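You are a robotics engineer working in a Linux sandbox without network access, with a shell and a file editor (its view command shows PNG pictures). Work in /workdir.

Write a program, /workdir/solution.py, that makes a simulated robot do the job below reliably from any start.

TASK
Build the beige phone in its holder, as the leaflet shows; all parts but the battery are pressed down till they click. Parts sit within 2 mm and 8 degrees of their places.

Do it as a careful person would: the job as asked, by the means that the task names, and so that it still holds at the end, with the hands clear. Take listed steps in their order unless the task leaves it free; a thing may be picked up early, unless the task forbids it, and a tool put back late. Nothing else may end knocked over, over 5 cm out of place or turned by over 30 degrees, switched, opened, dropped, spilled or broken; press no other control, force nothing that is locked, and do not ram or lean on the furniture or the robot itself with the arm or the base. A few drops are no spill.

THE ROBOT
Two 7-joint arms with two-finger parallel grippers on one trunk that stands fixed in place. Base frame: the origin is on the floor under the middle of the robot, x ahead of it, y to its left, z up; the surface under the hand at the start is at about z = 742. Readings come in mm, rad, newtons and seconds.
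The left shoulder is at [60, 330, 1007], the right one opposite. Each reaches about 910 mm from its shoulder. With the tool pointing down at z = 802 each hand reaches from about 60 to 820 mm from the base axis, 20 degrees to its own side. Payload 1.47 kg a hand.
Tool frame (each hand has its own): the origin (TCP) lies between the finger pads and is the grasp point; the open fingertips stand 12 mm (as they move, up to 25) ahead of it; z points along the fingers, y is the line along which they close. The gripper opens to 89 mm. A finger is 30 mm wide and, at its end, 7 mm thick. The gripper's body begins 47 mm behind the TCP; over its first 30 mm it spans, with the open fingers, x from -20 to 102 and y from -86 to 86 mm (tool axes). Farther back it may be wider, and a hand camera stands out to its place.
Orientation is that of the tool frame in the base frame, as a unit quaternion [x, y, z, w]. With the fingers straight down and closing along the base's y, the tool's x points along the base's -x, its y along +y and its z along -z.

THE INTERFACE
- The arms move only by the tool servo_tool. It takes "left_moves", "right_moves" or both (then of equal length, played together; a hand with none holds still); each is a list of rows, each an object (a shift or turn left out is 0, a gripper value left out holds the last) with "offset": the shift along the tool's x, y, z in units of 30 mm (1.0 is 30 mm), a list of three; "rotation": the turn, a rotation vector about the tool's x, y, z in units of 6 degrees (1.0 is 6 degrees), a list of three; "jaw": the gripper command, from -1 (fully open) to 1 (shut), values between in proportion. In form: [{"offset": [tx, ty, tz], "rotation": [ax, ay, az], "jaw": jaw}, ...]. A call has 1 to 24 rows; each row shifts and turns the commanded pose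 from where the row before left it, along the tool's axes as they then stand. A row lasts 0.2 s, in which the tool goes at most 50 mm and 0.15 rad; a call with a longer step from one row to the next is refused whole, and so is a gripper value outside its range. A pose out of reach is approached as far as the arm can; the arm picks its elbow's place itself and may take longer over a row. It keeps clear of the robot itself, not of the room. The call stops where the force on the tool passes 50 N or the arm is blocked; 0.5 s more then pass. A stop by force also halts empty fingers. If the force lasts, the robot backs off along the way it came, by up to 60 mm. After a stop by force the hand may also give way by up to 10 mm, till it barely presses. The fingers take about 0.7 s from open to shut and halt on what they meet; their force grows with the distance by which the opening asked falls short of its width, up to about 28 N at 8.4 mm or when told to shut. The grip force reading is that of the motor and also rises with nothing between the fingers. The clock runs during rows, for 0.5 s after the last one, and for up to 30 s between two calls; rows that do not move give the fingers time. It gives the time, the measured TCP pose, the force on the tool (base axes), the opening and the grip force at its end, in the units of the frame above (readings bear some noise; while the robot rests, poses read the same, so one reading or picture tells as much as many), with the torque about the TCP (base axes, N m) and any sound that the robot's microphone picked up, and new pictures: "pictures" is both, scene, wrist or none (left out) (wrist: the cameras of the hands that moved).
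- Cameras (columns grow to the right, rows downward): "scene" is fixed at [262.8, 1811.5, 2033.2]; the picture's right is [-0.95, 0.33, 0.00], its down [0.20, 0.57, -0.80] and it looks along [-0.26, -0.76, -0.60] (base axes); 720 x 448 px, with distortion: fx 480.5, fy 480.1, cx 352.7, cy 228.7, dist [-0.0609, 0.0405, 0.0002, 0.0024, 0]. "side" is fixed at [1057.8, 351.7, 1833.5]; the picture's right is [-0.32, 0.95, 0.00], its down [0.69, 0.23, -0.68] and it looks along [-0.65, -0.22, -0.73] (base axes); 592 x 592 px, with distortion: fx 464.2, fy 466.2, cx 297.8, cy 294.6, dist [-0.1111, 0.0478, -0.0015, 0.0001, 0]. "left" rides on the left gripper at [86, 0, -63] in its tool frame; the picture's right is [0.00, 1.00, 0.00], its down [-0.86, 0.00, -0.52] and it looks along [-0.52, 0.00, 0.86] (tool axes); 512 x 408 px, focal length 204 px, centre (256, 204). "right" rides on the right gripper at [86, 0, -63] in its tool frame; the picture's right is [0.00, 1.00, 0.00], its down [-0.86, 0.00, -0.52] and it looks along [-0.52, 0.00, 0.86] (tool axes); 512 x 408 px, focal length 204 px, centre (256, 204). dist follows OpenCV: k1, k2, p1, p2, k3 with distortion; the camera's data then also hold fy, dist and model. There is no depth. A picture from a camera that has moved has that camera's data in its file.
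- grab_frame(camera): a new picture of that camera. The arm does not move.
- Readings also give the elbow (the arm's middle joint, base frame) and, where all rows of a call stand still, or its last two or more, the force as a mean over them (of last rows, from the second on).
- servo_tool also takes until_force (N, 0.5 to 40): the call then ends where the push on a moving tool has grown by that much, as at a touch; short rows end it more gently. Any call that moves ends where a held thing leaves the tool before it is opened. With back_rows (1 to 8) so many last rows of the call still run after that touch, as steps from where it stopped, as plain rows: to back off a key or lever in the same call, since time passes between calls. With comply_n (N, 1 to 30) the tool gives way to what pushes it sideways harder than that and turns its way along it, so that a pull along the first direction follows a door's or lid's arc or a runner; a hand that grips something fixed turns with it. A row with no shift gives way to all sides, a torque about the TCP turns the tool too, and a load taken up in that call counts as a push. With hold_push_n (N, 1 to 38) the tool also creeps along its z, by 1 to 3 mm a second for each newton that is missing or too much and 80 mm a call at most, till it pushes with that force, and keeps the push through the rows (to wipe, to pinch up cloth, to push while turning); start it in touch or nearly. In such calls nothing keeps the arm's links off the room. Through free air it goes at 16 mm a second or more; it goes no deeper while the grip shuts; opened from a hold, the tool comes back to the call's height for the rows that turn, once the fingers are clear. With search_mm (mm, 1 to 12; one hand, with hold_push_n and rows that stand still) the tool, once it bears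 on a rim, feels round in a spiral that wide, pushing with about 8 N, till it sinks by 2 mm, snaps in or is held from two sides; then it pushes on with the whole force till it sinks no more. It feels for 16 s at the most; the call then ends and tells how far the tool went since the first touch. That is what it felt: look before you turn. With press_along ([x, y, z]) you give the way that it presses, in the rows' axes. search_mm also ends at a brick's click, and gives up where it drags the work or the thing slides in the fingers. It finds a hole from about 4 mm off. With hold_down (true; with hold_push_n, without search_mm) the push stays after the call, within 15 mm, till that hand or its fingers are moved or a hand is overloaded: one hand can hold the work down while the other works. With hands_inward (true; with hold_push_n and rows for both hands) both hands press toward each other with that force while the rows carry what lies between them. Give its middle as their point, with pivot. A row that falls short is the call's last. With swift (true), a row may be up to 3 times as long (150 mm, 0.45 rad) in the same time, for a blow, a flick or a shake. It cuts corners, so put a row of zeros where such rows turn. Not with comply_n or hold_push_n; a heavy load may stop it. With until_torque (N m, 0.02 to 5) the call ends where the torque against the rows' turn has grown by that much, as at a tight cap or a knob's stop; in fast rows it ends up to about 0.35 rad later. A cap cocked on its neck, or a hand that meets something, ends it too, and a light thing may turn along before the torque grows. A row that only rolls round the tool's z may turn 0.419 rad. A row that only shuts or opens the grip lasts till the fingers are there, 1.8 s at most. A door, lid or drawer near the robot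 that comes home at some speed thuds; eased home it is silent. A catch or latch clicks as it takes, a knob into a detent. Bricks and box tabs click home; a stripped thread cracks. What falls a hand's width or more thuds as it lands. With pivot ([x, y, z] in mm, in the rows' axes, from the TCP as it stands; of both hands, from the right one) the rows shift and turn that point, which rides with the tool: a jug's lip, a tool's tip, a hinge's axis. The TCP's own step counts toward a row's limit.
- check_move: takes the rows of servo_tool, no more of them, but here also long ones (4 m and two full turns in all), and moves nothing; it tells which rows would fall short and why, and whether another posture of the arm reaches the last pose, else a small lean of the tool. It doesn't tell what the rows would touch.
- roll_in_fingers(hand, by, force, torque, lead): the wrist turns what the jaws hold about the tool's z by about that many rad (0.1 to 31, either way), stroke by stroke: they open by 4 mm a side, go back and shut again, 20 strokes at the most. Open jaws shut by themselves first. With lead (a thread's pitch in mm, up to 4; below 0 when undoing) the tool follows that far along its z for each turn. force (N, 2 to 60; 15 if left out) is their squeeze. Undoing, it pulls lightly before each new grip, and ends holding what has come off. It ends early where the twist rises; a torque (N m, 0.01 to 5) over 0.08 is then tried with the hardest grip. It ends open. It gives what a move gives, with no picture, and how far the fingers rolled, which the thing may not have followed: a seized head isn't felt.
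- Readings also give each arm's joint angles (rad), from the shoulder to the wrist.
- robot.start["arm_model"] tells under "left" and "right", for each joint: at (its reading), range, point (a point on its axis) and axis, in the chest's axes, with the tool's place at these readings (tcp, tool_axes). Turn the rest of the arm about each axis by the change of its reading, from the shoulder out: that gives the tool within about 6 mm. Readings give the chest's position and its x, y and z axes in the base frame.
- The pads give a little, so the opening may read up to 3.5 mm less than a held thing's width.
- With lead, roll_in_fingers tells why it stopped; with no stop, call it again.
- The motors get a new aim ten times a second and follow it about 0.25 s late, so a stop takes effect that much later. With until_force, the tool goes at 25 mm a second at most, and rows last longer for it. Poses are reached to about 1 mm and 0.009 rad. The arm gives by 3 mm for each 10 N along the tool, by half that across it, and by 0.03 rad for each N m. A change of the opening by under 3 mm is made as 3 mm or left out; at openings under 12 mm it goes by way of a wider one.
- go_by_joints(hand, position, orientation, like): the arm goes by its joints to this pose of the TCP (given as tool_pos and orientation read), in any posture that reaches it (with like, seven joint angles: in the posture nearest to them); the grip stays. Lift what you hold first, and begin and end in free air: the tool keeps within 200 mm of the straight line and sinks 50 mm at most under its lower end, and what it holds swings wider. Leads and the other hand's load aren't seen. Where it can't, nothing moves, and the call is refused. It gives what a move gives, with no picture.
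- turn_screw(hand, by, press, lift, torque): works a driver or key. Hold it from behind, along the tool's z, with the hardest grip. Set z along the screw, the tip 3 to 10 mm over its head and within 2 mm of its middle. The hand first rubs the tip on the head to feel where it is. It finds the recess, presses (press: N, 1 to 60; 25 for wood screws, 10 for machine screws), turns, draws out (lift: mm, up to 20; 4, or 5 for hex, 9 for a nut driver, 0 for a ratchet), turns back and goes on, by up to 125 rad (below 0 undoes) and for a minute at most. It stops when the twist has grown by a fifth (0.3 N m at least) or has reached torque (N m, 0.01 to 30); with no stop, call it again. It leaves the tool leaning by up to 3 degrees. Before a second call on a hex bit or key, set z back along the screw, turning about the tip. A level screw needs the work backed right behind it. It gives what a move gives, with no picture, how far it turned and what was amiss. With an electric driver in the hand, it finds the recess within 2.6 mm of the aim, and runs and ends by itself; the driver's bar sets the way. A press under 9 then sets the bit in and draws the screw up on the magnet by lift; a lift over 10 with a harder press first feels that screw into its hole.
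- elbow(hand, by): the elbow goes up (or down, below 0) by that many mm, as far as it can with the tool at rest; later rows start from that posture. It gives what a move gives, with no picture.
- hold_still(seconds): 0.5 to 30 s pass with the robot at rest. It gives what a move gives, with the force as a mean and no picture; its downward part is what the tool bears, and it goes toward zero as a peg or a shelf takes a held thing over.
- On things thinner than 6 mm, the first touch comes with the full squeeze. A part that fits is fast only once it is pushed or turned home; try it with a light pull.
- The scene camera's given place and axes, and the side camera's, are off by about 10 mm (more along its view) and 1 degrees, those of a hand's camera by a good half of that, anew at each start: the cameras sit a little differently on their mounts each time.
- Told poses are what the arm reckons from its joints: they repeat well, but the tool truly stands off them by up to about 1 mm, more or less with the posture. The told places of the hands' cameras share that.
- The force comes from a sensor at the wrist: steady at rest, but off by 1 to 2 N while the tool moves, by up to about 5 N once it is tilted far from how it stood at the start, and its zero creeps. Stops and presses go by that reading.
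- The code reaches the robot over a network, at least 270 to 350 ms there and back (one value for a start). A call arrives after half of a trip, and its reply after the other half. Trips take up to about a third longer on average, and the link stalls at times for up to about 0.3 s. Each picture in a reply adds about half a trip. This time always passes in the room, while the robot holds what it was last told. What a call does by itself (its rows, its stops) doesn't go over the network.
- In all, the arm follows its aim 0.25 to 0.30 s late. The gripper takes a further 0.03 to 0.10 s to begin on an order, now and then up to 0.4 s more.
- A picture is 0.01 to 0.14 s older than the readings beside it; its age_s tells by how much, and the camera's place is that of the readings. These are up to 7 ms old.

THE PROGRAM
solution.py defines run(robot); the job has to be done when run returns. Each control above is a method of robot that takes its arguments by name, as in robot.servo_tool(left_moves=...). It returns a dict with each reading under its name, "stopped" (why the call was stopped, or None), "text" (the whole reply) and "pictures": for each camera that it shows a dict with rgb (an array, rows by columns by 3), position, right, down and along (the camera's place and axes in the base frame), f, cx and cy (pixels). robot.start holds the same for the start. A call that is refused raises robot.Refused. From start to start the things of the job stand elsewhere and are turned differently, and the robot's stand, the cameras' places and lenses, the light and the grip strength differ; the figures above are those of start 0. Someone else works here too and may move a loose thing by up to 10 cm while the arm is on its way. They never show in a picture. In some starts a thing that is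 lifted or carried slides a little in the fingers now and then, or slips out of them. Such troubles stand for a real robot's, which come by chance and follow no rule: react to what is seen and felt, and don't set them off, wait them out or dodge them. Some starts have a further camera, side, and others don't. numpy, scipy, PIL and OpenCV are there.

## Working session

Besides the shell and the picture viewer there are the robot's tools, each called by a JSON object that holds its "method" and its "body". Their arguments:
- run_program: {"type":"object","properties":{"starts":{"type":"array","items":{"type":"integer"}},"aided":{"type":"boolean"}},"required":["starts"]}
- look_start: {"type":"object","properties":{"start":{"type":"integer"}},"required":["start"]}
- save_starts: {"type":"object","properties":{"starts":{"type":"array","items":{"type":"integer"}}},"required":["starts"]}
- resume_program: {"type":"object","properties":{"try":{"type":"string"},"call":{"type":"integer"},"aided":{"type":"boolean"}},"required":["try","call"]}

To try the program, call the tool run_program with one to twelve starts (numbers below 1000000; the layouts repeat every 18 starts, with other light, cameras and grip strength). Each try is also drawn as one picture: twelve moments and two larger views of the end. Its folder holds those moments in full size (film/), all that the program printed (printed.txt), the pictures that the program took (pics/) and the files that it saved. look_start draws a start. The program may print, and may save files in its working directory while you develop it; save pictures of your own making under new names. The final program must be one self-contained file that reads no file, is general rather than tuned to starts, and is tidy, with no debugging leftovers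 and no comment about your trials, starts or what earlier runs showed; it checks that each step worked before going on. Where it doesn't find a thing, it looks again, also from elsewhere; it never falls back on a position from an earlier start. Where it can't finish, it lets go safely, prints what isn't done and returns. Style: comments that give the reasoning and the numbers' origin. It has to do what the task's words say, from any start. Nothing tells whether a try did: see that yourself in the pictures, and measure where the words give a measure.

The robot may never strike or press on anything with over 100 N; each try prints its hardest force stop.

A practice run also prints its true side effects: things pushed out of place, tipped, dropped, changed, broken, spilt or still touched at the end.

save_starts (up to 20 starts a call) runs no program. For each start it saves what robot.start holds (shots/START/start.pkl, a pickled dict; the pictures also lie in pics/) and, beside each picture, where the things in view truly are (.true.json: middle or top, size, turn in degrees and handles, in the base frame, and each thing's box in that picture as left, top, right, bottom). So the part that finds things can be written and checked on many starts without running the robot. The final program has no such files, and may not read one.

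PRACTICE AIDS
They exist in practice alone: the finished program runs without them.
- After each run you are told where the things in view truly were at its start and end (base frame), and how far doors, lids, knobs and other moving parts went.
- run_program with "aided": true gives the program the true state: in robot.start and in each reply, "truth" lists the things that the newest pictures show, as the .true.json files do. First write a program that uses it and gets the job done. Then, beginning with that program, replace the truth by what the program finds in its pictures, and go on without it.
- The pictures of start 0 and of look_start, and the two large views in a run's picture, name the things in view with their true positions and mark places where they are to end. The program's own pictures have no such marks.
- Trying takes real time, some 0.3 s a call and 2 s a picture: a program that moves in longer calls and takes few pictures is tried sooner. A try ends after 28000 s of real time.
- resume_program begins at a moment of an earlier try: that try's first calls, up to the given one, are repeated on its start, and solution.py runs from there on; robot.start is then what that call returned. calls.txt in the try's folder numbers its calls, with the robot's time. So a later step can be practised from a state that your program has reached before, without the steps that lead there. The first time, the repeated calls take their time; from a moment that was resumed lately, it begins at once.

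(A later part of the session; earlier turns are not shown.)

```bash
cd /workdir; cat src/d_models.py src/e_vision.py
```

```text
# ---------------------------------------------------------------------------------------------
# What things look like. Sizes and colours are measured on the kit.
# ---------------------------------------------------------------------------------------------
PAINTS = {  # colour where the mat's green reads 125 and the frame is grey; spread of lightness and of the two tints
    'table': (156, 155, 153, .30, .06, .06), 'grey_mat': (106, 108, 114, .22, .06, .06),
    'mat': (33, 124, 157, .22, .16, .06), 'pad': (187, 133, 147, .18, .07, .06),
    'pad_side': (70, 56, 65, .35, .14, .07), 'holder': (40, 40, 41, .45, .09, .07),
    'frame': (140, 140, 141, .30, .05, .05), 'clamp': (43, 72, 116, .40, .14, .09),
    'finger': (24, 26, 28, .45, .20, .10), 'black': (47, 49, 52, .28, .09, .07),
    'black_side': (20, 26, 30, .38, .28, .12), 'white': (224, 226, 232, .17, .05, .05),
    'print': (150, 150, 153, .45, .05, .05),
    'blue_board': (60, 74, 103, .28, .14, .11), 'green_board': (63, 83, 72, .27, .15, .09),
    'silver': (164, 165, 172, .30, .06, .06), 'silver_side': (60, 105, 125, .45, .40, .12),
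    'brass': (159, 152, 138, .22, .06, .06), 'brass_side': (55, 75, 75, .45, .40, .14),
    'orange': (130, 76, 52, .32, .16, .17), 'orange_side': (26, 36, 27, .35, .42, .22),
    'gold': (177, 146, 88, .34, .12, .19), 'gold_side': (35, 71, 46, .32, .36, .22),
    'red': (125, 66, 68, .32, .17, .10), 'red_side': (55, 34, 38, .35, .26, .11),
    'yellow': (194, 183, 69, .26, .09, .32), 'foil': (190, 116, 40, .22, .09, .26),
    'mesh': (160, 162, 169, .17, .05, .05), 'light_cover': (86, 89, 96, .20, .05, .05),
    'dark_cover': (59, 63, 68, .22, .06, .05), 'beige': (187, 164, 126, .18, .05, .06),
    'beige_side': (113, 106, 86, .22, .08, .07), 'navy': (46, 49, 67, .33, .06, .10),
    'glass': (58, 58, 60, .42, .07, .06), 'hole': (25, 30, 30, .60, .45, .25)}
PAINT_NAMES = list(PAINTS)
SIDE_PAINTS = np.array([PAINT_NAMES.index(name + '_side' * (name + '_side' in PAINTS)) for name in PAINTS])


def as_lit(paints, facing_up):
    """Faces that look sideways lie in shade, and metal ones mirror the mat."""
    return np.where(facing_up > 0.5, paints, SIDE_PAINTS[paints])


class Prism:
    """An upright convex block. `paint` names the colour of its top, and that of the rest if it differs."""

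    def __init__(self, outline, foot, top, paint):
        self.outline, self.foot, self.top = np.array(outline, float), foot, top
        names = paint.split()
        self.corners = np.array([(*corner, z) for z in (foot, top) for corner in self.outline])
        runs = np.roll(self.outline, -1, 0) - self.outline
        outward = np.c_[runs[:, 1], -runs[:, 0], np.zeros(len(runs))] / np.linalg.norm(runs, axis=1)[:, None]
        self.normals = np.r_[[UP, -UP], outward].astype(np.float32)
        self.offsets = np.r_[top, -foot, (outward[:, :2] * self.outline).sum(1)].astype(np.float32)
        self.paints = np.array([PAINT_NAMES.index(name) for name in names[:1] + names[-1:] * (1 + len(runs))])

    def cast(self, starts, rays):
        """How far along each ray it enters the block (infinite for a miss), and through which face."""
        rates = self.normals @ rays.T.astype(np.float32) + np.float32(1e-9)
        lengths = (self.offsets[:, None] - self.normals @ starts.T.astype(np.float32)) / rates
        entries = np.where(rates < 0, lengths, -np.inf)
        entry, leave = entries.max(0), np.where(rates > 0, lengths, np.inf).min(0)
        return np.where((entry < leave) & (leave > 0), entry, np.inf), (entries == entry).argmax(0)


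def box(x0, x1, y0, y1, foot, top, paint, radius=0.0):
    outline = [np.array([x - radius * np.sign(x - (x0 + x1) / 2), y - radius * np.sign(y - (y0 + y1) / 2)])
               + radius * towards(90 * quarter + angle)[:2]
               for quarter, (x, y) in enumerate([(x1, y1), (x0, y1), (x0, y0), (x1, y0)])
               for angle in ((0, 30, 60, 90) if radius else (0,))]
    return Prism(outline, foot, top, paint)


def block(x, y, width, length, foot, top, paint, radius=0.0):
    return box(x - width / 2, x + width / 2, y - length / 2, y + length / 2, foot, top, paint, radius)


def disc(x, y, diameter, foot, top, paint):
    return Prism([(x, y) + diameter / 2 * towards(angle)[:2] for angle in range(0, 360, 20)], foot, top, paint)


MAT_BOUNDS = (-250, 250, -204, 150)
TABLE_TOP = -2.0
RIM = 25.0
PADS = [(199.5, 75.5, 30, 21), (114.5, 75.5, 18, 12.5), (114.5, 5.5, 11.5, 11.5), (199.5, 6, 7.5, 7.5),
        (114.5, -59.3, 13, 13), (199.5, -59.3, 10, 10), (114.5, -124.5, 10, 10), (199.5, -124.3, 8, 8),
        (-100, -34.5, 10, 70.5), (-200, -149.8, 32, 30), (-100.3, -149.8, 36.5, 16), (-30.2, -154.2, 13, 28),
        (29.5, -149.5, 12, 12), (-108, 85, 40, 53)]
BENCH = [box(-900, 275, -229, 500, -4, TABLE_TOP, 'table', 85), box(-758, -258, -204, 150, TABLE_TOP, 0, 'grey_mat'),
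         box(*MAT_BOUNDS, TABLE_TOP, 0, 'mat'), *[block(*pad, 0, 7, 'pad') for pad in PADS],
         block(0, 0, 96, 196, 0, 6, 'holder'), block(0, 0, 71, 154, 6, 18, 'holder'),
         block(0, 0, 72, 156, 18, RIM, 'frame', 9),
         *[block(0, y, 32, 14, 6, 20, 'clamp') for y in (-84, 84)],
         *[disc(x, y, 8, 6, 8, 'frame') for x in (-40, 40) for y in (-90, 90)]]

SHAPES = {
    'port board': [
        block(0, 0, 24, 18, 0, 0.8, 'blue_board'), box(-12, -8.2, -9, -1.6, 0.8, 4, 'black'),
        box(-6, 2, -9, -1.6, 0.8, 4, 'silver'), box(4.3, 12, -9, -1.6, 0.8, 4, 'brass'),
        box(-4.4, 8.3, 2.3, 7, 0.8, 1.8, 'black')],
    'main board': [
        block(0, 0, 44, 31, 0, 0.8, 'green_board'), box(-22, -1.8, -4.1, 15.5, 0.8, 4, 'brass'),
        box(0.2, 22, -4.1, 15.5, 0.8, 4, 'silver'), box(3.8, 18.3, 0.9, 11.4, 4, 4.05, 'white'),
        box(5, 13, 2.2, 10.2, 4.05, 4.1, 'print'), box(-11.5, 1.3, -11.5, -6.5, 0.8, 1.8, 'black')],
    'front camera': [block(0, 0, 8, 8, 0, 4.5, 'black'), disc(0, 0, 6.6, 4.5, 5.5, 'black'),
                     disc(0, 0, 3.8, 5.5, 5.55, 'glass')],
    'earpiece': [block(0, 0, 16, 8, 0, 5, 'black'), block(0, 0, 13.5, 5.5, 5, 5.05, 'white')],
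    'wide camera': [block(0, 0, 11, 11, 0, 5, 'orange'), disc(0, 0, 9, 5, 6, 'black'),
                    disc(0, 0, 5, 6, 6.05, 'glass')],
    'main camera': [block(0, 0, 14, 14, 0, 6, 'gold'), disc(0, 0, 11.5, 6, 7, 'black'),
                    disc(0, 0, 6.5, 7, 7.05, 'glass')],
    'speaker box': [block(0, 0, 14, 17, 0, 5, 'black'), box(-5.3, 5.3, -4.3, 6.6, 5, 5.05, 'mesh'),
                    box(-4.2, 4.2, -7.8, -5.5, 5, 5.05, 'red')],
    'vibration motor': [disc(0, 0, 9, 0, 4, 'silver'), disc(0, 0, 6.3, 4, 4.5, 'black')],
    'headphone socket': [block(0, 0, 7, 14, 0, 5, 'red'), box(-2.6, 2.6, 0, 5.7, 5, 5.05, 'gold')],
    'battery': [
        block(0, 0, 58, 70.6, 0, 6, 'white silver'), *[block(0, y, 58, 2.7, 0, 6, 'yellow') for y in (-36.65, 36.65)],
        box(13, 22, 24, 33, 6, 6.05, 'print'), box(-3, 7.5, 38, 41, 3, 3.2, 'silver')],
    'flex cable': [
        block(0, 0, 12, 90, 3.5, 4, 'foil'), block(0, 0, 14, 28, 3.5, 6, 'white'),
        *[block(0, y, 13, 5.5, 0, 4, 'black') for y in (-47.75, 47.75)]],
    'lower cover': [
        block(0, 0, 52, 24, 5, 6, 'light_cover', 2), box(-24, 24, -12, -11, 0, 5, 'light_cover'),
        box(8, 21, -5.5, 2.7, 6, 6.05, 'white'), box(8.8, 14.5, -4.3, 1.5, 6.05, 6.1, 'print')],
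    'upper cover': [
        block(0, 0, 48, 45, 5, 6, 'dark_cover', 3), *[block(x, 0, 1, 40, 0, 5, 'dark_cover') for x in (-23.5, 23.5)],
        box(-20, 20, 16.5, 20, 6, 6.05, 'mesh')],
    'back shell': [
        block(0, 0, 72, 156, 0, 8.5, 'beige', 9), disc(0, -6, 38, 13, 19, 'black'),
        disc(-24, 65, 9, 8.5, 8.55, 'hole'), disc(-24, 44.5, 7, 8.5, 8.55, 'hole')],
    'camera window': [
        block(0, 0, 19, 38, 0, 2.6, 'black', 3), *[disc(0, y, 12.5, 2.6, 2.65, 'print') for y in (-10, 10)],
        *[disc(0, y, 10.8, 2.65, 2.7, 'navy') for y in (-10, 10)]]}


def hand_shape(opening):
    """The fingers, their links and the palm in the tool's axes; all but the fingertips with room to spare."""
    tip, inner = tip_depth(opening), opening / 2
    steps = [(0, 20, FINGER_HALF_WIDTH, FINGER_THICKNESS), (8, 20, FINGER_HALF_WIDTH, FINGER_THICKNESS + 2),
             (19, 41, FINGER_HALF_WIDTH + 1, 16), (38, 52, FINGER_HALF_WIDTH + 4, 24), (50, 75, FINGER_HALF_WIDTH + 4, 45)]
    return [box(-half, half, *sorted((side * inner, side * (inner + out))), tip - back, tip - front, 'finger')
            for side in (-1, 1) for front, back, half, out in steps] + [box(-40, 40, -200, 200, -70, -36, 'finger')]


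def draw(shot, things, before=None, step=2):
    """The paint and the depth at every `step`th pixel of the shot, for things given as (prisms, pose)."""
    rows, columns = shot.rgb.shape[:2]
    pixels = np.stack(np.meshgrid(np.arange(0, columns, step), np.arange(0, rows, step)), -1) + (step - 1) / 2
    rays = shot.rays(pixels)
    before = before or (np.zeros(rays.shape[:2], np.uint8), np.full(rays.shape[:2], 5000, np.float32))
    paint, depth = before[0].copy(), before[1].copy()
    for prisms, place in things:
        camera = inverse(place) @ shot.camera
        for prism in prisms:
            corners = shot.pixels(prism.corners, camera) / step
            low, high = np.maximum(corners.min(0) - 1, 0).astype(int), np.maximum(corners.max(0) + 2, 0).astype(int)
            patch = np.s_[low[1]:high[1], low[0]:high[0]]
            if depth[patch].size:
                length, face = prism.cast(camera[None, :3, 3], rays[patch].reshape(-1, 3) @ camera[:3, :3].T)
                length, face = length.reshape(depth[patch].shape), face.reshape(depth[patch].shape)
                nearer = (length < depth[patch]) & (length > 0)
                depth[patch][nearer] = length[nearer]
                paint[patch][nearer] = as_lit(prism.paints, prism.normals @ place[2, :3])[face[nearer]]
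    return paint, depth


class Heights:
    """The top of the highest thing over each spot of the bench."""
    STEP = 0.5
    LOW, HIGH = np.array([-420, -330], np.float32), np.array([380, 300], np.float32)

    def __init__(self, things, below=None):
        columns, rows = ((self.HIGH - self.LOW) / self.STEP).astype(int)
        self.map = np.full((rows, columns), TABLE_TOP, np.float32) if below is None else below.map.copy()
        for prisms, place in things:
            for prism in prisms:
                cells = self.cells(carry(place, prism.corners))
                patch = np.s_[cells[:, 1].min():cells[:, 1].max() + 1, cells[:, 0].min():cells[:, 0].max() + 1]
                spots = np.stack(np.mgrid[patch][::-1], -1).reshape(-1, 2) * self.STEP + self.LOW
                sky = carry(inverse(place), np.c_[spots, np.full(len(spots), 200.0)])
                drop = prism.cast(sky, -place[None, 2, :3])[0]
                self.map[patch] = np.maximum(self.map[patch], 200 - drop.reshape(self.map[patch].shape))

    def cells(self, points):
        return np.clip(np.rint((points[..., :2] - self.LOW) / self.STEP), 0,
                       np.array(self.map.shape[::-1]) - 1).astype(int)

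    def at(self, points):
        cells = self.cells(points)
        return self.map[cells[..., 1], cells[..., 0]]

    def grown(self, by):
        """The same with everything this much wider all round, or narrower if `by` is below 0."""
        other = Heights([], self)
        reach = cv2.getStructuringElement(cv2.MORPH_ELLIPSE, (2 * round(abs(by) / self.STEP) + 1,) * 2)
        other.map = (cv2.dilate if by > 0 else cv2.erode)(self.map, reach)
        return other

    def gaps(self, poses, points):
        """For each pose, how far the lowest of its points stands above what lies under it."""
        world = carry_all(poses.astype(np.float32), np.asarray(points, np.float32))
        return (world[..., 2] - self.at(world)).min(1)


BARE_BENCH = Heights([(BENCH, np.eye(4))])


# ---------------------------------------------------------------------------------------------
# Finding parts. A guess at a part's pose scores by how much better the part's paints explain the
# pixels that it covers than what is known to lie behind it, and by the contrast along its edges.
# ---------------------------------------------------------------------------------------------
RANDOM = np.random.default_rng(0)
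ODD_COLOUR = -4.0   # log-likelihood of a colour that fits nothing: 1 pixel in 5, spread over all colours
FAINT_EDGE = 0.1    # squared slope of the faintest edge that matters (black on black); the grain's is 0.02
EDGE_WORTH = 6.0    # a millimetre of sharp edge counts as this much log-likelihood times mm2


def tints(rgb):
    """Lightness, red against green, and green against blue. The 10 keeps the grain of dark pixels in bounds."""
    mix = np.array([[1 / 3, 1 / 3, 1 / 3], [1, -1, 0], [0, 1, -1]], np.float32)
    return np.log(np.asarray(rgb, np.float32) + 10) @ mix.T


PAINT_TINTS = tints([paint[:3] for paint in PAINTS.values()])
PAINT_SPREADS = np.array([paint[3:] for paint in PAINTS.values()], np.float32)
PAINT_PEAKS = -np.log(PAINT_SPREADS.prod(1)) - 2.6


def paint_fit(colours, paints):
    """Log-likelihood of the colours under these paints; Student's t, since blur and shadow stray far."""
    misses = (colours - PAINT_TINTS.take(paints, 0)) / PAINT_SPREADS.take(paints, 0)
    squares = np.einsum('...i,...i', misses, misses)
    return np.maximum(PAINT_PEAKS[paints] - 4.5 * np.log1p(squares / 6), ODD_COLOUR)


def spread_over(count):
    """Evenly scattered points in the unit square (the R2 sequence)."""
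    return (0.5 + np.arange(count)[:, None] * np.array([0.7548777, 0.5698403])) % 1


SIGHT_LINES = np.array([np.sqrt(1 - (2 * v - 1) ** 2) * towards(137.508 * i) + (2 * v - 1) * UP
                        for i, v in enumerate((np.arange(300) + 0.5) / 300)], np.float32)


class Sketch:
    """About `count` points on the faces of some prisms, points on their edges, and from where each shows."""

    def __init__(self, prisms, count):
        self.prisms = prisms
        size = np.ptp(np.concatenate([prism.corners for prism in prisms]), axis=0)
        spacing = np.sqrt((size[0] * size[1] + size[2] * (size[0] + size[1])) / count)
        faces = [face for prism in prisms for face in self.face_points(prism, spacing)]
        self.points, self.normals, self.areas, self.paints = map(np.array, zip(*faces))
        self.shown = self.showing(self.points + 0.02 * self.normals)
        used = self.shown.any(0)
        self.points, self.normals, self.areas = (values[used].astype(np.float32)
                                                 for values in (self.points, self.normals, self.areas))
        self.paints, self.shown = self.paints[used], self.shown[:, used]
        edges = [edge for prism in prisms for edge in self.edge_points(prism, 1.5 * spacing)]
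        self.edges, self.runs, outside = (np.array(values, np.float32) for values in zip(*edges))
        self.edges_shown = self.showing(outside)
        corners = np.concatenate([prism.corners[::1 + len(prism.outline) // 8] for prism in prisms if prism.top - prism.foot > 0.3])
        self.hull = np.r_[corners, self.points[self.normals[:, 2] < 0][::2]].astype(np.float32)

    @staticmethod
    def face_points(prism, spacing):
        low, size = prism.outline.min(0), np.ptp(prism.outline, axis=0)
        spots = low + size * spread_over(max(6, int(size.prod() / spacing ** 2)))
        area = size.prod() / len(spots)
        for spot in spots[(spots @ prism.normals[2:, :2].T <= prism.offsets[2:]).all(1)]:
            yield (*spot, prism.top), UP, area, prism.paints[0]
            yield (*spot, prism.foot), -UP, area, prism.paints[1]
        height = prism.top - prism.foot
        for i, (start, end) in enumerate(zip(prism.outline, np.roll(prism.outline, -1, 0)) if height > 0.5 else ()):
            area = np.linalg.norm(end - start) * height
            spots = spread_over(int(np.ceil(area / spacing ** 2 / 1.5)))
            for along, up in spots:
                yield ((*(start + along * (end - start)), prism.foot + up * height), prism.normals[2 + i],
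                       area / len(spots), prism.paints[2 + i])

    @staticmethod
    def edge_points(prism, spacing):
        foot, top = prism.corners.reshape(2, -1, 3)
        lines = list(zip(top, np.roll(top, -1, 0)))
        if prism.top - prism.foot > 1.5:
            lines += list(zip(foot, np.roll(foot, -1, 0))) + (list(zip(foot, top)) if len(top) == 4 else [])
        for start, end in lines:
            count = int(np.ceil(np.linalg.norm(end - start) / spacing))
            for along in (np.arange(count) + 0.5) / count:
                point = start + along * (end - start)
                yield point, (end - start) / count, point + 0.01 * np.sign(point - prism.corners.mean(0))

    def showing(self, points):
        starts, rays = np.tile(points, (len(SIGHT_LINES), 1)), np.repeat(SIGHT_LINES, len(points), 0)
        return np.all([np.isinf(prism.cast(starts, rays)[0]) for prism in self.prisms], 0).reshape(-1, len(points))


class View:
    """A shot with its colours evened out and its edges drawn, ready to judge guesses."""

    def __init__(self, shot):
        self.shot, self.camera = shot, shot.camera
        rgb = shot.rgb * shot.arm.white
        paint, depth = draw(shot, [(BENCH, np.eye(4)), (hand_shape(shot.opening), shot.tool)])
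        self.bare = paint, depth + 1.2  # the frame is drawn without its pockets, and what sits in them has to show
        self.colours = tints(rgb * (125 / self.light(rgb))[..., None])
        # The edge map is the colours' structure tensor at twice the size, each edge scaled to a peak near 1.
        fine = cv2.resize(cv2.GaussianBlur(np.sqrt(rgb + 10), (0, 0), 0.6), None, fx=2, fy=2,
                          interpolation=cv2.INTER_CUBIC)
        across, down = (cv2.Sobel(fine, cv2.CV_32F, *order, scale=0.25) for order in ((1, 0), (0, 1)))
        tensor = np.dstack([np.einsum('...i,...i', a, b) for a, b in ((across, across), (across, down), (down, down))])
        peak = cv2.dilate(tensor[..., 0] + tensor[..., 2], np.ones((5, 5)))
        self.edges = tensor * (0.5 / (peak + FAINT_EDGE) + 0.5 / (peak + 2))[..., None]
        self.behind = self.depth = self.plain = None

    def light(self, rgb):
        """The mat's green near each pixel, which tells how brightly that part of the picture is lit."""
        small = cv2.resize(rgb, self.bare[0].shape[::-1], interpolation=cv2.INTER_AREA)
        mat = ((self.bare[0] == PAINT_NAMES.index('mat')) & is_mat_blue(small)).astype(np.float32)
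        green = np.log(small[..., 1] + 1) * mat
        mean = (green.sum() + np.log(125)) / (mat.sum() + 1)
        near = (cv2.GaussianBlur(green, (0, 0), 12) + 0.02 * mean) / (cv2.GaussianBlur(mat, (0, 0), 12) + 0.02)
        return cv2.resize(np.exp(near).astype(np.float32), rgb.shape[1::-1])

    def expect(self, things):
        """Sets what is known to lie on the bench, as (prisms, pose) pairs."""
        paint, depth = draw(self.shot, things, self.bare)
        size, near = self.colours.shape[1::-1], np.ones((3, 3), np.uint8)
        # The drawing may be a pixel or two off, so the neighbouring paints may explain a pixel too.
        fit = np.max([paint_fit(self.colours, cv2.resize(paints, size, interpolation=cv2.INTER_NEAREST))
                      for paints in (paint, cv2.erode(paint, near), cv2.dilate(paint, near))], 0)
        self.behind = np.dstack([self.colours, fit])
        # Nothing is known of the room beyond the table, so it counts as hidden.
        self.depth = cv2.resize(depth * (depth < 1000), size, interpolation=cv2.INTER_NEAREST)
        self.plain = cv2.resize((cv2.erode(paint, near) == cv2.dilate(paint, near)).astype(np.float32), size)

    def project(self, places, points):
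        """For each pose and point its pixel, its depth, and whether nothing known hides it."""
        local = places[:, :3, :3] @ points.T + places[:, :3, 3:]
        depth = np.maximum(local[:, 2], 1)
        pixels = np.stack([local[:, i] * self.shot.focal / depth + self.shot.centre[i] for i in (0, 1)], -1)
        return pixels, depth, depth < sample(self.depth, pixels, cv2.INTER_NEAREST) + 1.0

    def terms(self, sketch, poses):
        """For each pose: the area in view, its own fit, the fit of what lies behind, edge length, edge contrast."""
        places = (inverse(self.camera) @ poses).astype(np.float32)
        eyes = -np.einsum('hji,hj->hi', places[:, :3, :3], places[:, :3, 3])
        lines = (eyes @ SIGHT_LINES.T).argmax(1)
        shown = sketch.shown[lines]
        used = shown.any(0)
        points, normals = sketch.points[used], sketch.normals[used]
        pixels, depth, free = self.project(places, points)
        facing = (eyes @ normals.T - (points * normals).sum(1)) / np.linalg.norm(eyes, axis=1)[:, None]
        areas = np.maximum(facing, 0) * sketch.areas[used] * (shown[:, used] & free)
        seen = sample(self.behind, pixels)
        own = paint_fit(seen[..., :3], as_lit(sketch.paints[used], poses[:, 2, :3] @ normals.T))
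        pixels, depth, free = self.project(places, sketch.edges)
        runs = places[:, :3, :3] @ sketch.runs.T
        across, down = ((runs[:, i] - runs[:, 2] * (pixels[..., i] - self.shot.centre[i]) / self.shot.focal)
                        * (sketch.edges_shown[lines] & free) for i in (0, 1))
        tensor = sample(self.edges, 2 * pixels + 0.5)
        lengths = np.hypot(across, down)
        contrast = tensor[..., 0] * down ** 2 - 2 * tensor[..., 1] * across * down + tensor[..., 2] * across ** 2
        news = 0.3 + 0.7 * sample(self.plain, pixels)  # an edge where a known thing has one says little
        return np.array([areas.sum(1), (areas * own).sum(1), (areas * seen[..., 3]).sum(1),
                         (news * lengths).sum(1), (news * contrast / (lengths + 1e-6)).sum(1)])

    def score(self, sketch, poses):
        _, own, behind, length, contrast = self.terms(sketch, poses)
        return own - behind + EDGE_WORTH * (contrast - 0.2 * length)


def is_mat_blue(rgb):
    red, green, blue = np.moveaxis(rgb.astype(np.float32), -1, 0)
    return (red < 0.55 * green) & (green > 0.68 * blue) & (blue > 0.9 * green) & (blue > 45)
```

```bash
cd /workdir; cat src/e_zparts.py src/f_search.py src/f_zframe.py
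```

```text
# ---------------------------------------------------------------------------------------------
# The parts, in the leaflet's order
# ---------------------------------------------------------------------------------------------
POCKET_FLOOR = RIM - 1.5
CLICK_TRAVEL = 1.5  # a part lies this far above its seat till it is pressed home

# Two opposite faces to grip: the direction across them, their middle, how far apart and how long they are,
# the heights of their lower and upper edges, and how much worse they are to grip than flat faces at the middle.
Faces = namedtuple('Faces', 'angle x y width length foot top cost', defaults=[0.0])


def sides(width, length, top):
    return [Faces(0, 0, 0, width, min(length, 24), 0, top), Faces(90, 0, 0, length, min(width, 24), 0, top)]


def all_round(y, diameter, foot, top):
    return [Faces(angle, 0, y, diameter, 3, foot, top, 0.5) for angle in range(0, 180, 30)]


class Part:
    """`period` is the least turn that leaves it the same, and `press` the spot on its top to press on."""

    def __init__(self, name, place, period, grips, press):
        self.name, self.period, self.grips, self.prisms = name, period, grips, SHAPES[name]
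        self.seat, self.press = pose(position=place), press
        self.rest = shifted(self.seat, UP * (CLICK_TRAVEL if press else 0))
        self.pose, self.fitted, self.detours = None, False, 0
        self.size = np.ptp(np.concatenate([prism.corners for prism in self.prisms]), axis=0)
        self.small = self.size[:2].max() < 20
        self.middle = np.array([0, 0, 0.6 * self.size[2]])
        self.rough, self.fine, self.finest = (Sketch(self.prisms, count) for count in (50, 200, 700))
        tops = self.fine.shown[-1] & (self.fine.normals[:, 2] > 0)
        share = np.bincount(self.fine.paints[tops], self.fine.areas[tops], len(PAINTS)) / self.fine.areas[tops].sum()
        self.paints = np.flatnonzero(share > 0.08)
        # The ways that it may lie. Only small parts are thick enough to stay on a side or on their top.
        step = 30 if self.small else 15 if self.size[:2].max() < 60 else 9
        faces = [turn('x', 180), turn('x', 90)] + [turn('y', 90)] * (period > 90)
        faces += [turn('x', -90), turn('y', -90)] * (period > 180)
        self.lies = np.concatenate([turn('z', np.arange(0, period, step))]
                                   + [turn('z', np.arange(0, 360, 30)) @ face for face in faces if self.small])

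    def upper_side(self, place):
        """The part's own axis that points up the most."""
        return np.eye(3)[np.abs(place[2, :3]).argmax()] * np.sign(place[2, :3])

    def laid_flat(self, place):
        """The pose turned about the part's middle onto the face that it most nearly lies on."""
        rotation = place[:3, :3] @ Rotation.align_vectors([place[2, :3]], [self.upper_side(place)])[0].as_matrix()
        return pose(rotation, carry(place, self.middle) - rotation @ self.middle)

    def spin(self, place):
        """How far it is turned from the way that it goes in."""
        return wrap(bearing(place[..., :3, 0]), self.period)

    def apart(self, a, b):
        """Roughly how far the part's rim moves from one pose to the other."""
        relative = a[:3, :3].T @ b[:3, :3]
        angle = np.radians(np.hypot(self.spin(relative), tilt_of(relative)))
        return np.linalg.norm(carry(a, self.middle) - carry(b, self.middle)) + angle * self.size[:2].max() / 2


def leaflet():
    """The places are measured on the frame. The boards are gripped on their chips, the flex cable on its pad."""
    return [
        Part('port board', (1.5, -63, POCKET_FLOOR), 360, [Faces(0, 0, -5.3, 24, 7.4, 0, 4)], (0, -3, 4)),
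        Part('main board', (9, 46, POCKET_FLOOR), 360, [Faces(0, 0, 5.7, 44, 19.6, 0, 4)], (0, 1, 4)),
        Part('front camera', (-5.5, 69.5, POCKET_FLOOR), 90, sides(8, 8, 4.5), (0, 0, 5.5)),
        Part('earpiece', (14.5, 69.5, POCKET_FLOOR), 180, sides(16, 8, 5), (0, 0, 5)),
        Part('wide camera', (-24, 44.5, POCKET_FLOOR), 90, sides(11, 11, 5), (0, 0, 6)),
        Part('main camera', (-24, 65, POCKET_FLOOR), 90, sides(14, 14, 6), (0, 0, 7)),
        Part('speaker box', (23.2, -61.5, POCKET_FLOOR), 360, sides(14, 17, 5), (0, 0, 5)),
        Part('headphone socket', (-17, -65, POCKET_FLOOR), 360, sides(7, 14, 5), (0, 0, 5)),
        Part('vibration motor', (-27.5, -59.5, POCKET_FLOOR), 1, all_round(0, 9, 0, 4), (0, 0, 4.5)),
        Part('battery', (-0.5, -11, POCKET_FLOOR), 360, sides(58, 76, 6), None),
        Part('flex cable', (3.5, -11, 26), 180,
             [Faces(0, 0, 0, 14, 24, 3.5, 6), *[Faces(0, 0, y, 13, 5.5, 0, 4, 4.0) for y in (-47.75, 47.75)]], (0, 0, 6)),
        Part('lower cover', (1.2, -63.3, RIM), 360, [Faces(0, 0, 0, 52, 20, 5, 6)], (0, 0, 6)),
        Part('upper cover', (10.5, 52.5, RIM), 360, [Faces(0, 0, 0, 48, 24, 0, 6), Faces(90, 0, 0, 45, 24, 5, 6)],
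             (0, 0, 6)),
        Part('back shell', (0, 0, RIM), 360, [Faces(0, 0, 0, 72, 24, 0, 8.5), *all_round(-6, 38, 13, 19)], (0, 0, 19)),
        Part('camera window', (-24, 55, RIM + 8.5), 180, sides(19, 38, 2.6), (0, 0, 2.6))]


class Search:
    """Looks for one part in some views, given what else lies on the bench."""
    LEVEL = np.array([1, 1, 0.3, 0, 0, 1])  # which of x, y, z and the turns about them a climb may change
    FREE = np.ones(6)
    FLOOR = BARE_BENCH.grown(-1)

    def __init__(self, part, views, things):
        self.part, self.views = part, views
        self.heights = Heights(things, BARE_BENCH).grown(1)
        for view in views:
            view.expect(things)

    def settled(self, poses, sketch):
        """The poses raised out of the bench, or lowered till they lie on something."""
        least, most = (-heights.gaps(poses, sketch.hull) for heights in (self.FLOOR, self.heights))
        return shifted(poses, np.clip(0, least - 0.3, most + 0.3)[:, None] * UP)

    def shares(self, poses, count):
        """How much each view counts for each pose: the `count` nearest that have it in sight."""
        middles = poses[:, :3, :3] @ self.part.middle + poses[:, :3, 3]
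        ring = self.part.size[:2].mean() / 2 * np.array([towards(angle) for angle in range(0, 360, 72)]) + 3 * UP
        shares = []
        for view in self.views:
            in_sight = view.project(inverse(view.camera) @ poses_of(np.eye(3), middles), ring)[2].mean(1)
            line = view.camera[:3, 3] - middles
            shares.append(in_sight ** 3 * 1e4 * line[:, 2] / np.linalg.norm(line, axis=1) ** 3)
        shares = np.array(shares)
        shares *= shares >= np.sort(shares, 0)[-min(count, len(shares))]
        return shares / (shares.sum(0) + 0.01)

    def scores(self, poses, shares, sketch):
        total = np.zeros(len(poses))
        for view, share in zip(self.views, shares):
            for chunk in np.array_split(np.flatnonzero(share > 0), 1 + np.count_nonzero(share) // 2000):
                if len(chunk):
                    total[chunk] += share[chunk] * view.score(sketch, poses[chunk])
        return total

    def climb(self, poses, sketch, freedom, first, last, rounds, tries=16):
        """Improves each pose by random steps that shrink from `first` to `last` mm. The best comes first."""
        shares = self.shares(poses, 3)
        poses = self.settled(poses, sketch)
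        scores, index = self.scores(poses, shares, sketch), np.arange(len(poses))
        levers = np.r_[1, 1, 1, 2 / np.array([self.part.size[1], self.part.size[0], self.part.size[:2].max()])]
        for step in np.geomspace(first, last, rounds):
            count = len(poses) * tries
            steps = RANDOM.normal(size=(count, 6)) * step * freedom * levers * (RANDOM.random((count, 6)) < 0.6)
            tried = np.repeat(poses, tries, 0)
            tilts = Rotation.from_rotvec(steps[:, 3:] * (1, 1, 0)).as_matrix()
            turned = Rotation.from_rotvec(steps[:, 3:] * UP).as_matrix() @ tried[:, :3, :3] @ tilts
            tried[:, :3, 3] += steps[:, :3] + (tried[:, :3, :3] - turned) @ self.part.middle
            tried[:, :3, :3] = turned
            tried = self.settled(tried, sketch)
            gained = self.scores(tried, np.repeat(shares, tries, 1), sketch).reshape(-1, tries)
            better = gained.max(1) > scores
            poses[better] = tried[index * tries + gained.argmax(1)][better]
            scores = np.maximum(scores, gained.max(1))
        order = np.argsort(-scores)
        return poses[order], scores[order]

    def spots(self, low, high):
        """The points between these bounds round which the views show most of the part's paints, unexplained."""
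        step, width = 2.0, self.part.size[:2].min()
        grid = np.concatenate(np.meshgrid(*map(np.arange, low, high, (step, step)), [0.0]), -1)
        grid[..., 2] = self.FLOOR.at(grid) + 3
        gains, weights = np.zeros((2, *grid.shape[:2]), np.float32)
        for view in self.views:
            pixels, _, free = view.project(inverse(view.camera)[None], grid.reshape(-1, 3))
            weight = free.reshape(gains.shape) * (150 / np.linalg.norm(grid - view.camera[:3, 3], axis=-1)) ** 6
            used = weight > 0.03
            pixels = pixels[0, used.ravel()]
            seen = sample(view.behind, pixels)
            own = np.max([paint_fit(seen[:, :3], paint) for paint in self.part.paints], 0)
            edge = sample(view.edges, 2 * pixels + 0.5)[:, ::2].sum(1) * sample(view.plain, pixels)
            gains[used] += weight[used] * (np.maximum(own - seen[:, 3], 0) + 8 * edge * (own > 0))
            weights[used] += weight[used]
        gains /= weights + 0.01
        # Taking off the wider surroundings keeps large things of the same colour from crowding the part out.
        patch = cv2.GaussianBlur(gains, (0, 0), width / step / 4) - 0.7 * cv2.GaussianBlur(gains, (0, 0), width / step)
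        stride = max(1, round(width / step / 5))
        patch, grid = patch[::stride, ::stride].ravel(), grid[::stride, ::stride].reshape(-1, 3)
        best = np.argsort(-patch)[:300]
        return grid[best[patch[best] > 0.3]]

    def guesses(self, spots, turns):
        return poses_of(turns, spots[:, None] - turns @ self.part.middle)

    def best_apart(self, poses, scores, count):
        """The best poses that differ from each other."""
        kept = []
        for candidate in poses[np.argsort(-scores)[:40 * count]]:
            if len(kept) < count and not any(self.part.apart(candidate, other) < self.part.size[:2].min() / 3
                                             for other in kept):
                kept.append(candidate)
        return np.array(kept)

    def run(self, low, high, hint=None):
        """The part's best pose between these bounds and its score. `hint` is how it is thought to lie."""
        part, spots = self.part, self.spots(low, high)
        if not len(spots):
            return None, 0.0
        poses = self.settled(self.guesses(spots, part.lies), part.rough)
        poses = self.best_apart(poses, self.scores(poses, self.shares(poses, 2), part.rough), 24)
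        coarse = max(1.5, part.size[:2].min() / 8)
        poses = self.best_apart(*self.climb(poses, part.rough, self.LEVEL, coarse, 0.7, 8), 6)
        if hint is not None:
            poses = np.r_[poses, [part.laid_flat(hint)]]
        level, level_scores = self.climb(poses, part.fine, self.LEVEL, 0.8, 0.15, 10)
        # A part may also lean on something, any way round.
        leans = Rotation.from_rotvec([towards(way) * tilt for way in range(0, 360, 30) for tilt in (15, 30, 45)],
                                     degrees=True).as_matrix()
        poses = np.concatenate([self.guesses(carry(each, [part.middle]), leans @ each[:3, :3]) for each in level[:4]])
        poses = np.r_[level[:2], self.climb(poses, part.rough, self.LEVEL, coarse, 1.0, 2, 8)[0][:14]]
        poses = self.climb(poses, part.rough, self.FREE, coarse, 0.6, 10)[0][:4]
        leaning, leaning_scores = self.climb(poses, part.fine, self.FREE, 1.0, 0.15, 16, 24)
        # The free climb often ends level too, and nearer to the truth.
        poses = np.r_[level[:2], [part.laid_flat(leaning[0])]]
        level, level_scores = self.climb(poses, part.finest, self.LEVEL, 0.5, 0.1, 10)
        leaning, leaning_scores = self.climb(leaning[:1], part.finest, self.FREE, 0.5, 0.1, 14, 24)
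        self.debug = (level[0], level_scores[0], leaning[0], leaning_scores[0])  #D
        if leaning_scores[0] > level_scores[0] + 2 * part.size[:2].sum():  # the extra freedom gains less by chance
            return leaning[0], leaning_scores[0]
        return level[0], level_scores[0]


# ---------------------------------------------------------------------------------------------
# Finding the phone's frame, and calibrating a hand's camera on the edges of its pockets
# ---------------------------------------------------------------------------------------------
POCKET_PLAY = 0.6  # a pocket is this much wider than its part
POCKETS = [(9, 46, 44, 31), (1.5, -63, 24, 18), (14.5, 69.5, 16, 8), (-5.5, 69.5, 8, 8), (-24, 65, 14, 14),
           (-24, 44.5, 11, 11), (-17, -65, 7, 14), (-27.5, -59.5, 9, 9), (23.2, -61.5, 14, 17), (-0.5, -11, 58, 76)]


def clear_of_hand(shot):
    """1 for the pixels that the hand does not hide, else 0."""
    depth = draw(shot, [(hand_shape(shot.opening), shot.tool)])[1]
    return cv2.resize((depth > 1000).astype(np.uint8), shot.rgb.shape[1::-1], interpolation=cv2.INTER_NEAREST)


def find_mat(shots):
    """The middle of the largest blue patch at table height in front of the robot, or None."""
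    grid = level_grid((600, 0), 600, 5.0, 0.0)
    blue = np.zeros(grid.shape[:2], np.uint8)
    for shot in shots:
        blue |= sample(is_mat_blue(shot.rgb).astype(np.uint8), shot.pixels(grid))
    count, labels, stats, _ = cv2.connectedComponentsWithStats(blue)
    if count < 2 or stats[1:, cv2.CC_STAT_AREA].max() < 800:  # an eighth of the mat
        return None
    patch = grid[labels == 1 + stats[1:, cv2.CC_STAT_AREA].argmax()]
    return cv2.minAreaRect(patch[:, :2].astype(np.float32))[0]


def match_frame(shot, near, half, turns, scales):
    """Slides a drawing of the frame over the shot, seen from above. Returns the best score, pose and scale."""
    grid = level_grid(near, half + 110, 1.0, RIM)
    # The least of the three colours is high on the grey frame, and low on the black holder and the blue mat.
    view = sample(shot.rgb.min(2).astype(np.float32) * clear_of_hand(shot), shot.pixels(grid))
    drawing = np.zeros((441, 441), np.float32)  # two pixels a millimetre
    for (x, y, width, length), shade in [((0, 0, 71, 154), 1.0)] + [(pocket, 0.6) for pocket in POCKETS]:
        drawing[round(220 + 2 * y - length):round(221 + 2 * y + length),
                round(220 + 2 * x - width):round(221 + 2 * x + width)] = shade
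    drawing = cv2.GaussianBlur(drawing, (0, 0), 1.5)

    def detail(image):
        return image - 0.8 * cv2.GaussianBlur(image, (0, 0), 6)

    grain = np.indices(view.shape).sum(0) % 2  # keeps the correlation defined where nothing is in view
    view, best = detail(view + grain.astype(np.float32)), (-1.0, None, 1.0)
    for angle, scale in zip(*combinations(turns, scales)):
        warp = cv2.getRotationMatrix2D((220, 220), -float(angle), scale / 2)
        warp[:, 2] -= 110
        scores = cv2.matchTemplate(view, detail(cv2.warpAffine(drawing, warp, (221, 221))), cv2.TM_CCOEFF_NORMED)
        row, column = np.unravel_index(scores.argmax(), scores.shape)
        if scores[row, column] > best[0]:
            best = (scores[row, column], pose(turn('z', angle), grid[row + 110, column + 110] * (1, 1, 0)), scale)
    return best


def pocket_edges():
    """Points on the pockets' upper edges, and at each the direction to the brighter rim."""
    points, normals = [], []
    for pocket in np.array(POCKETS):
        middle, half = pocket[:2], (pocket[2:] + POCKET_PLAY) / 2
        for normal in np.array([(1, 0), (-1, 0), (0, 1), (0, -1)]):
            along = normal[::-1]
            length = abs(along @ half) - 1.5
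            for offset in np.linspace(-length, length, int(length) + 1):
                points.append([*(middle + normal * half + along * offset), RIM])
                normals.append([*normal, 0])
    return np.array(points), np.array(normals, float)


def find_edges(shot, points, normals, reach):
    """Looks across each edge, `reach` mm either way, for the steepest rise in brightness.

    Returns which edges were in view, which were found, and their pixels."""
    step, span = 0.1, 8
    offsets = np.arange(-reach - step * span / 2, reach + step * span / 2 + 0.01, step)
    pixels = shot.pixels(points[:, None] + normals[:, None] * offsets[:, None])
    grey = cv2.cvtColor(shot.rgb, cv2.COLOR_RGB2GRAY).astype(np.float32)
    profile = np.log(np.maximum(sample(grey, pixels, cv2.INTER_CUBIC), 0) + 10)
    rise = profile[:, span:] - profile[:, :-span]
    best = rise.argmax(1)
    in_view = sample(cv2.erode(clear_of_hand(shot), np.ones((9, 9), np.uint8)), pixels).min(1) > 0
    found = in_view & (rise.max(1) > 0.05) & (best > 0) & (best < rise.shape[1] - 1)
    return in_view, found, pixels[np.arange(len(points)), best + span // 2]


def fit_frame(arm, shots, matches=None):
    """Fits the arm's camera mount and origin to the pockets' edges. Returns the share that agree to 0.5 mm.

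    The origin keeps its height: it cannot be told from the camera's, and is set by touch. `matches` give a first guess."""
    points, normals = pocket_edges()
    first_origin, first_mount = arm.origin, arm.mount

    def apply(values):
        arm.mount = first_mount @ pose(turn('xyz', *values[3:6]), values[:3])
        arm.origin = first_origin @ pose(turn('z', values[8]), (*values[6:8], 0))

    def misses():
        return np.concatenate([((shot.on_level(pixels[found], RIM) - points[found]) * normals[found]).sum(1)
                               for shot, (_, found, pixels) in zip(shots, edges)])

    def residuals(values):
        apply(values)
        # Weak pulls toward the first guess settle what these shots leave open.
        return np.r_[misses(), values[:3] / 10, values[3:6]]

    values = np.zeros(9)
    if matches:
        every = np.ones(len(points), bool)
        edges = [(every, every, shot.pixels(carry(frame, points * (scale, scale, 1))))
                 for shot, (_, frame, scale) in zip(shots, matches)]
    else:
        edges = [find_edges(shot, points, normals, 1.0) for shot in shots]
    for reach in (2.5, 1.5, 1.0, 1.0) if matches else (1.0, 1.0):
        values = least_squares(residuals, values, loss='soft_l1', f_scale=reach / 5).x
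        apply(values)
        edges = [find_edges(shot, points, normals, reach) for shot in shots]
    log('cal', arm.side, values, np.median(np.abs(misses())))  #D
    return (np.abs(misses()) < 0.5).sum() / max(sum(in_view.sum() for in_view, _, _ in edges), 100)


def white_balance(shots):
    """The factors for red, green and blue that make the frame grey."""
    colours = np.concatenate([
        shot.rgb[::2, ::2][draw(shot, [(BENCH, np.eye(4)), (hand_shape(shot.opening), shot.tool)])[0]
                           == PAINT_NAMES.index('frame')] for shot in shots]).astype(np.float32)
    return np.median(colours[:, 1:2] / np.maximum(colours, 1), 0)
```

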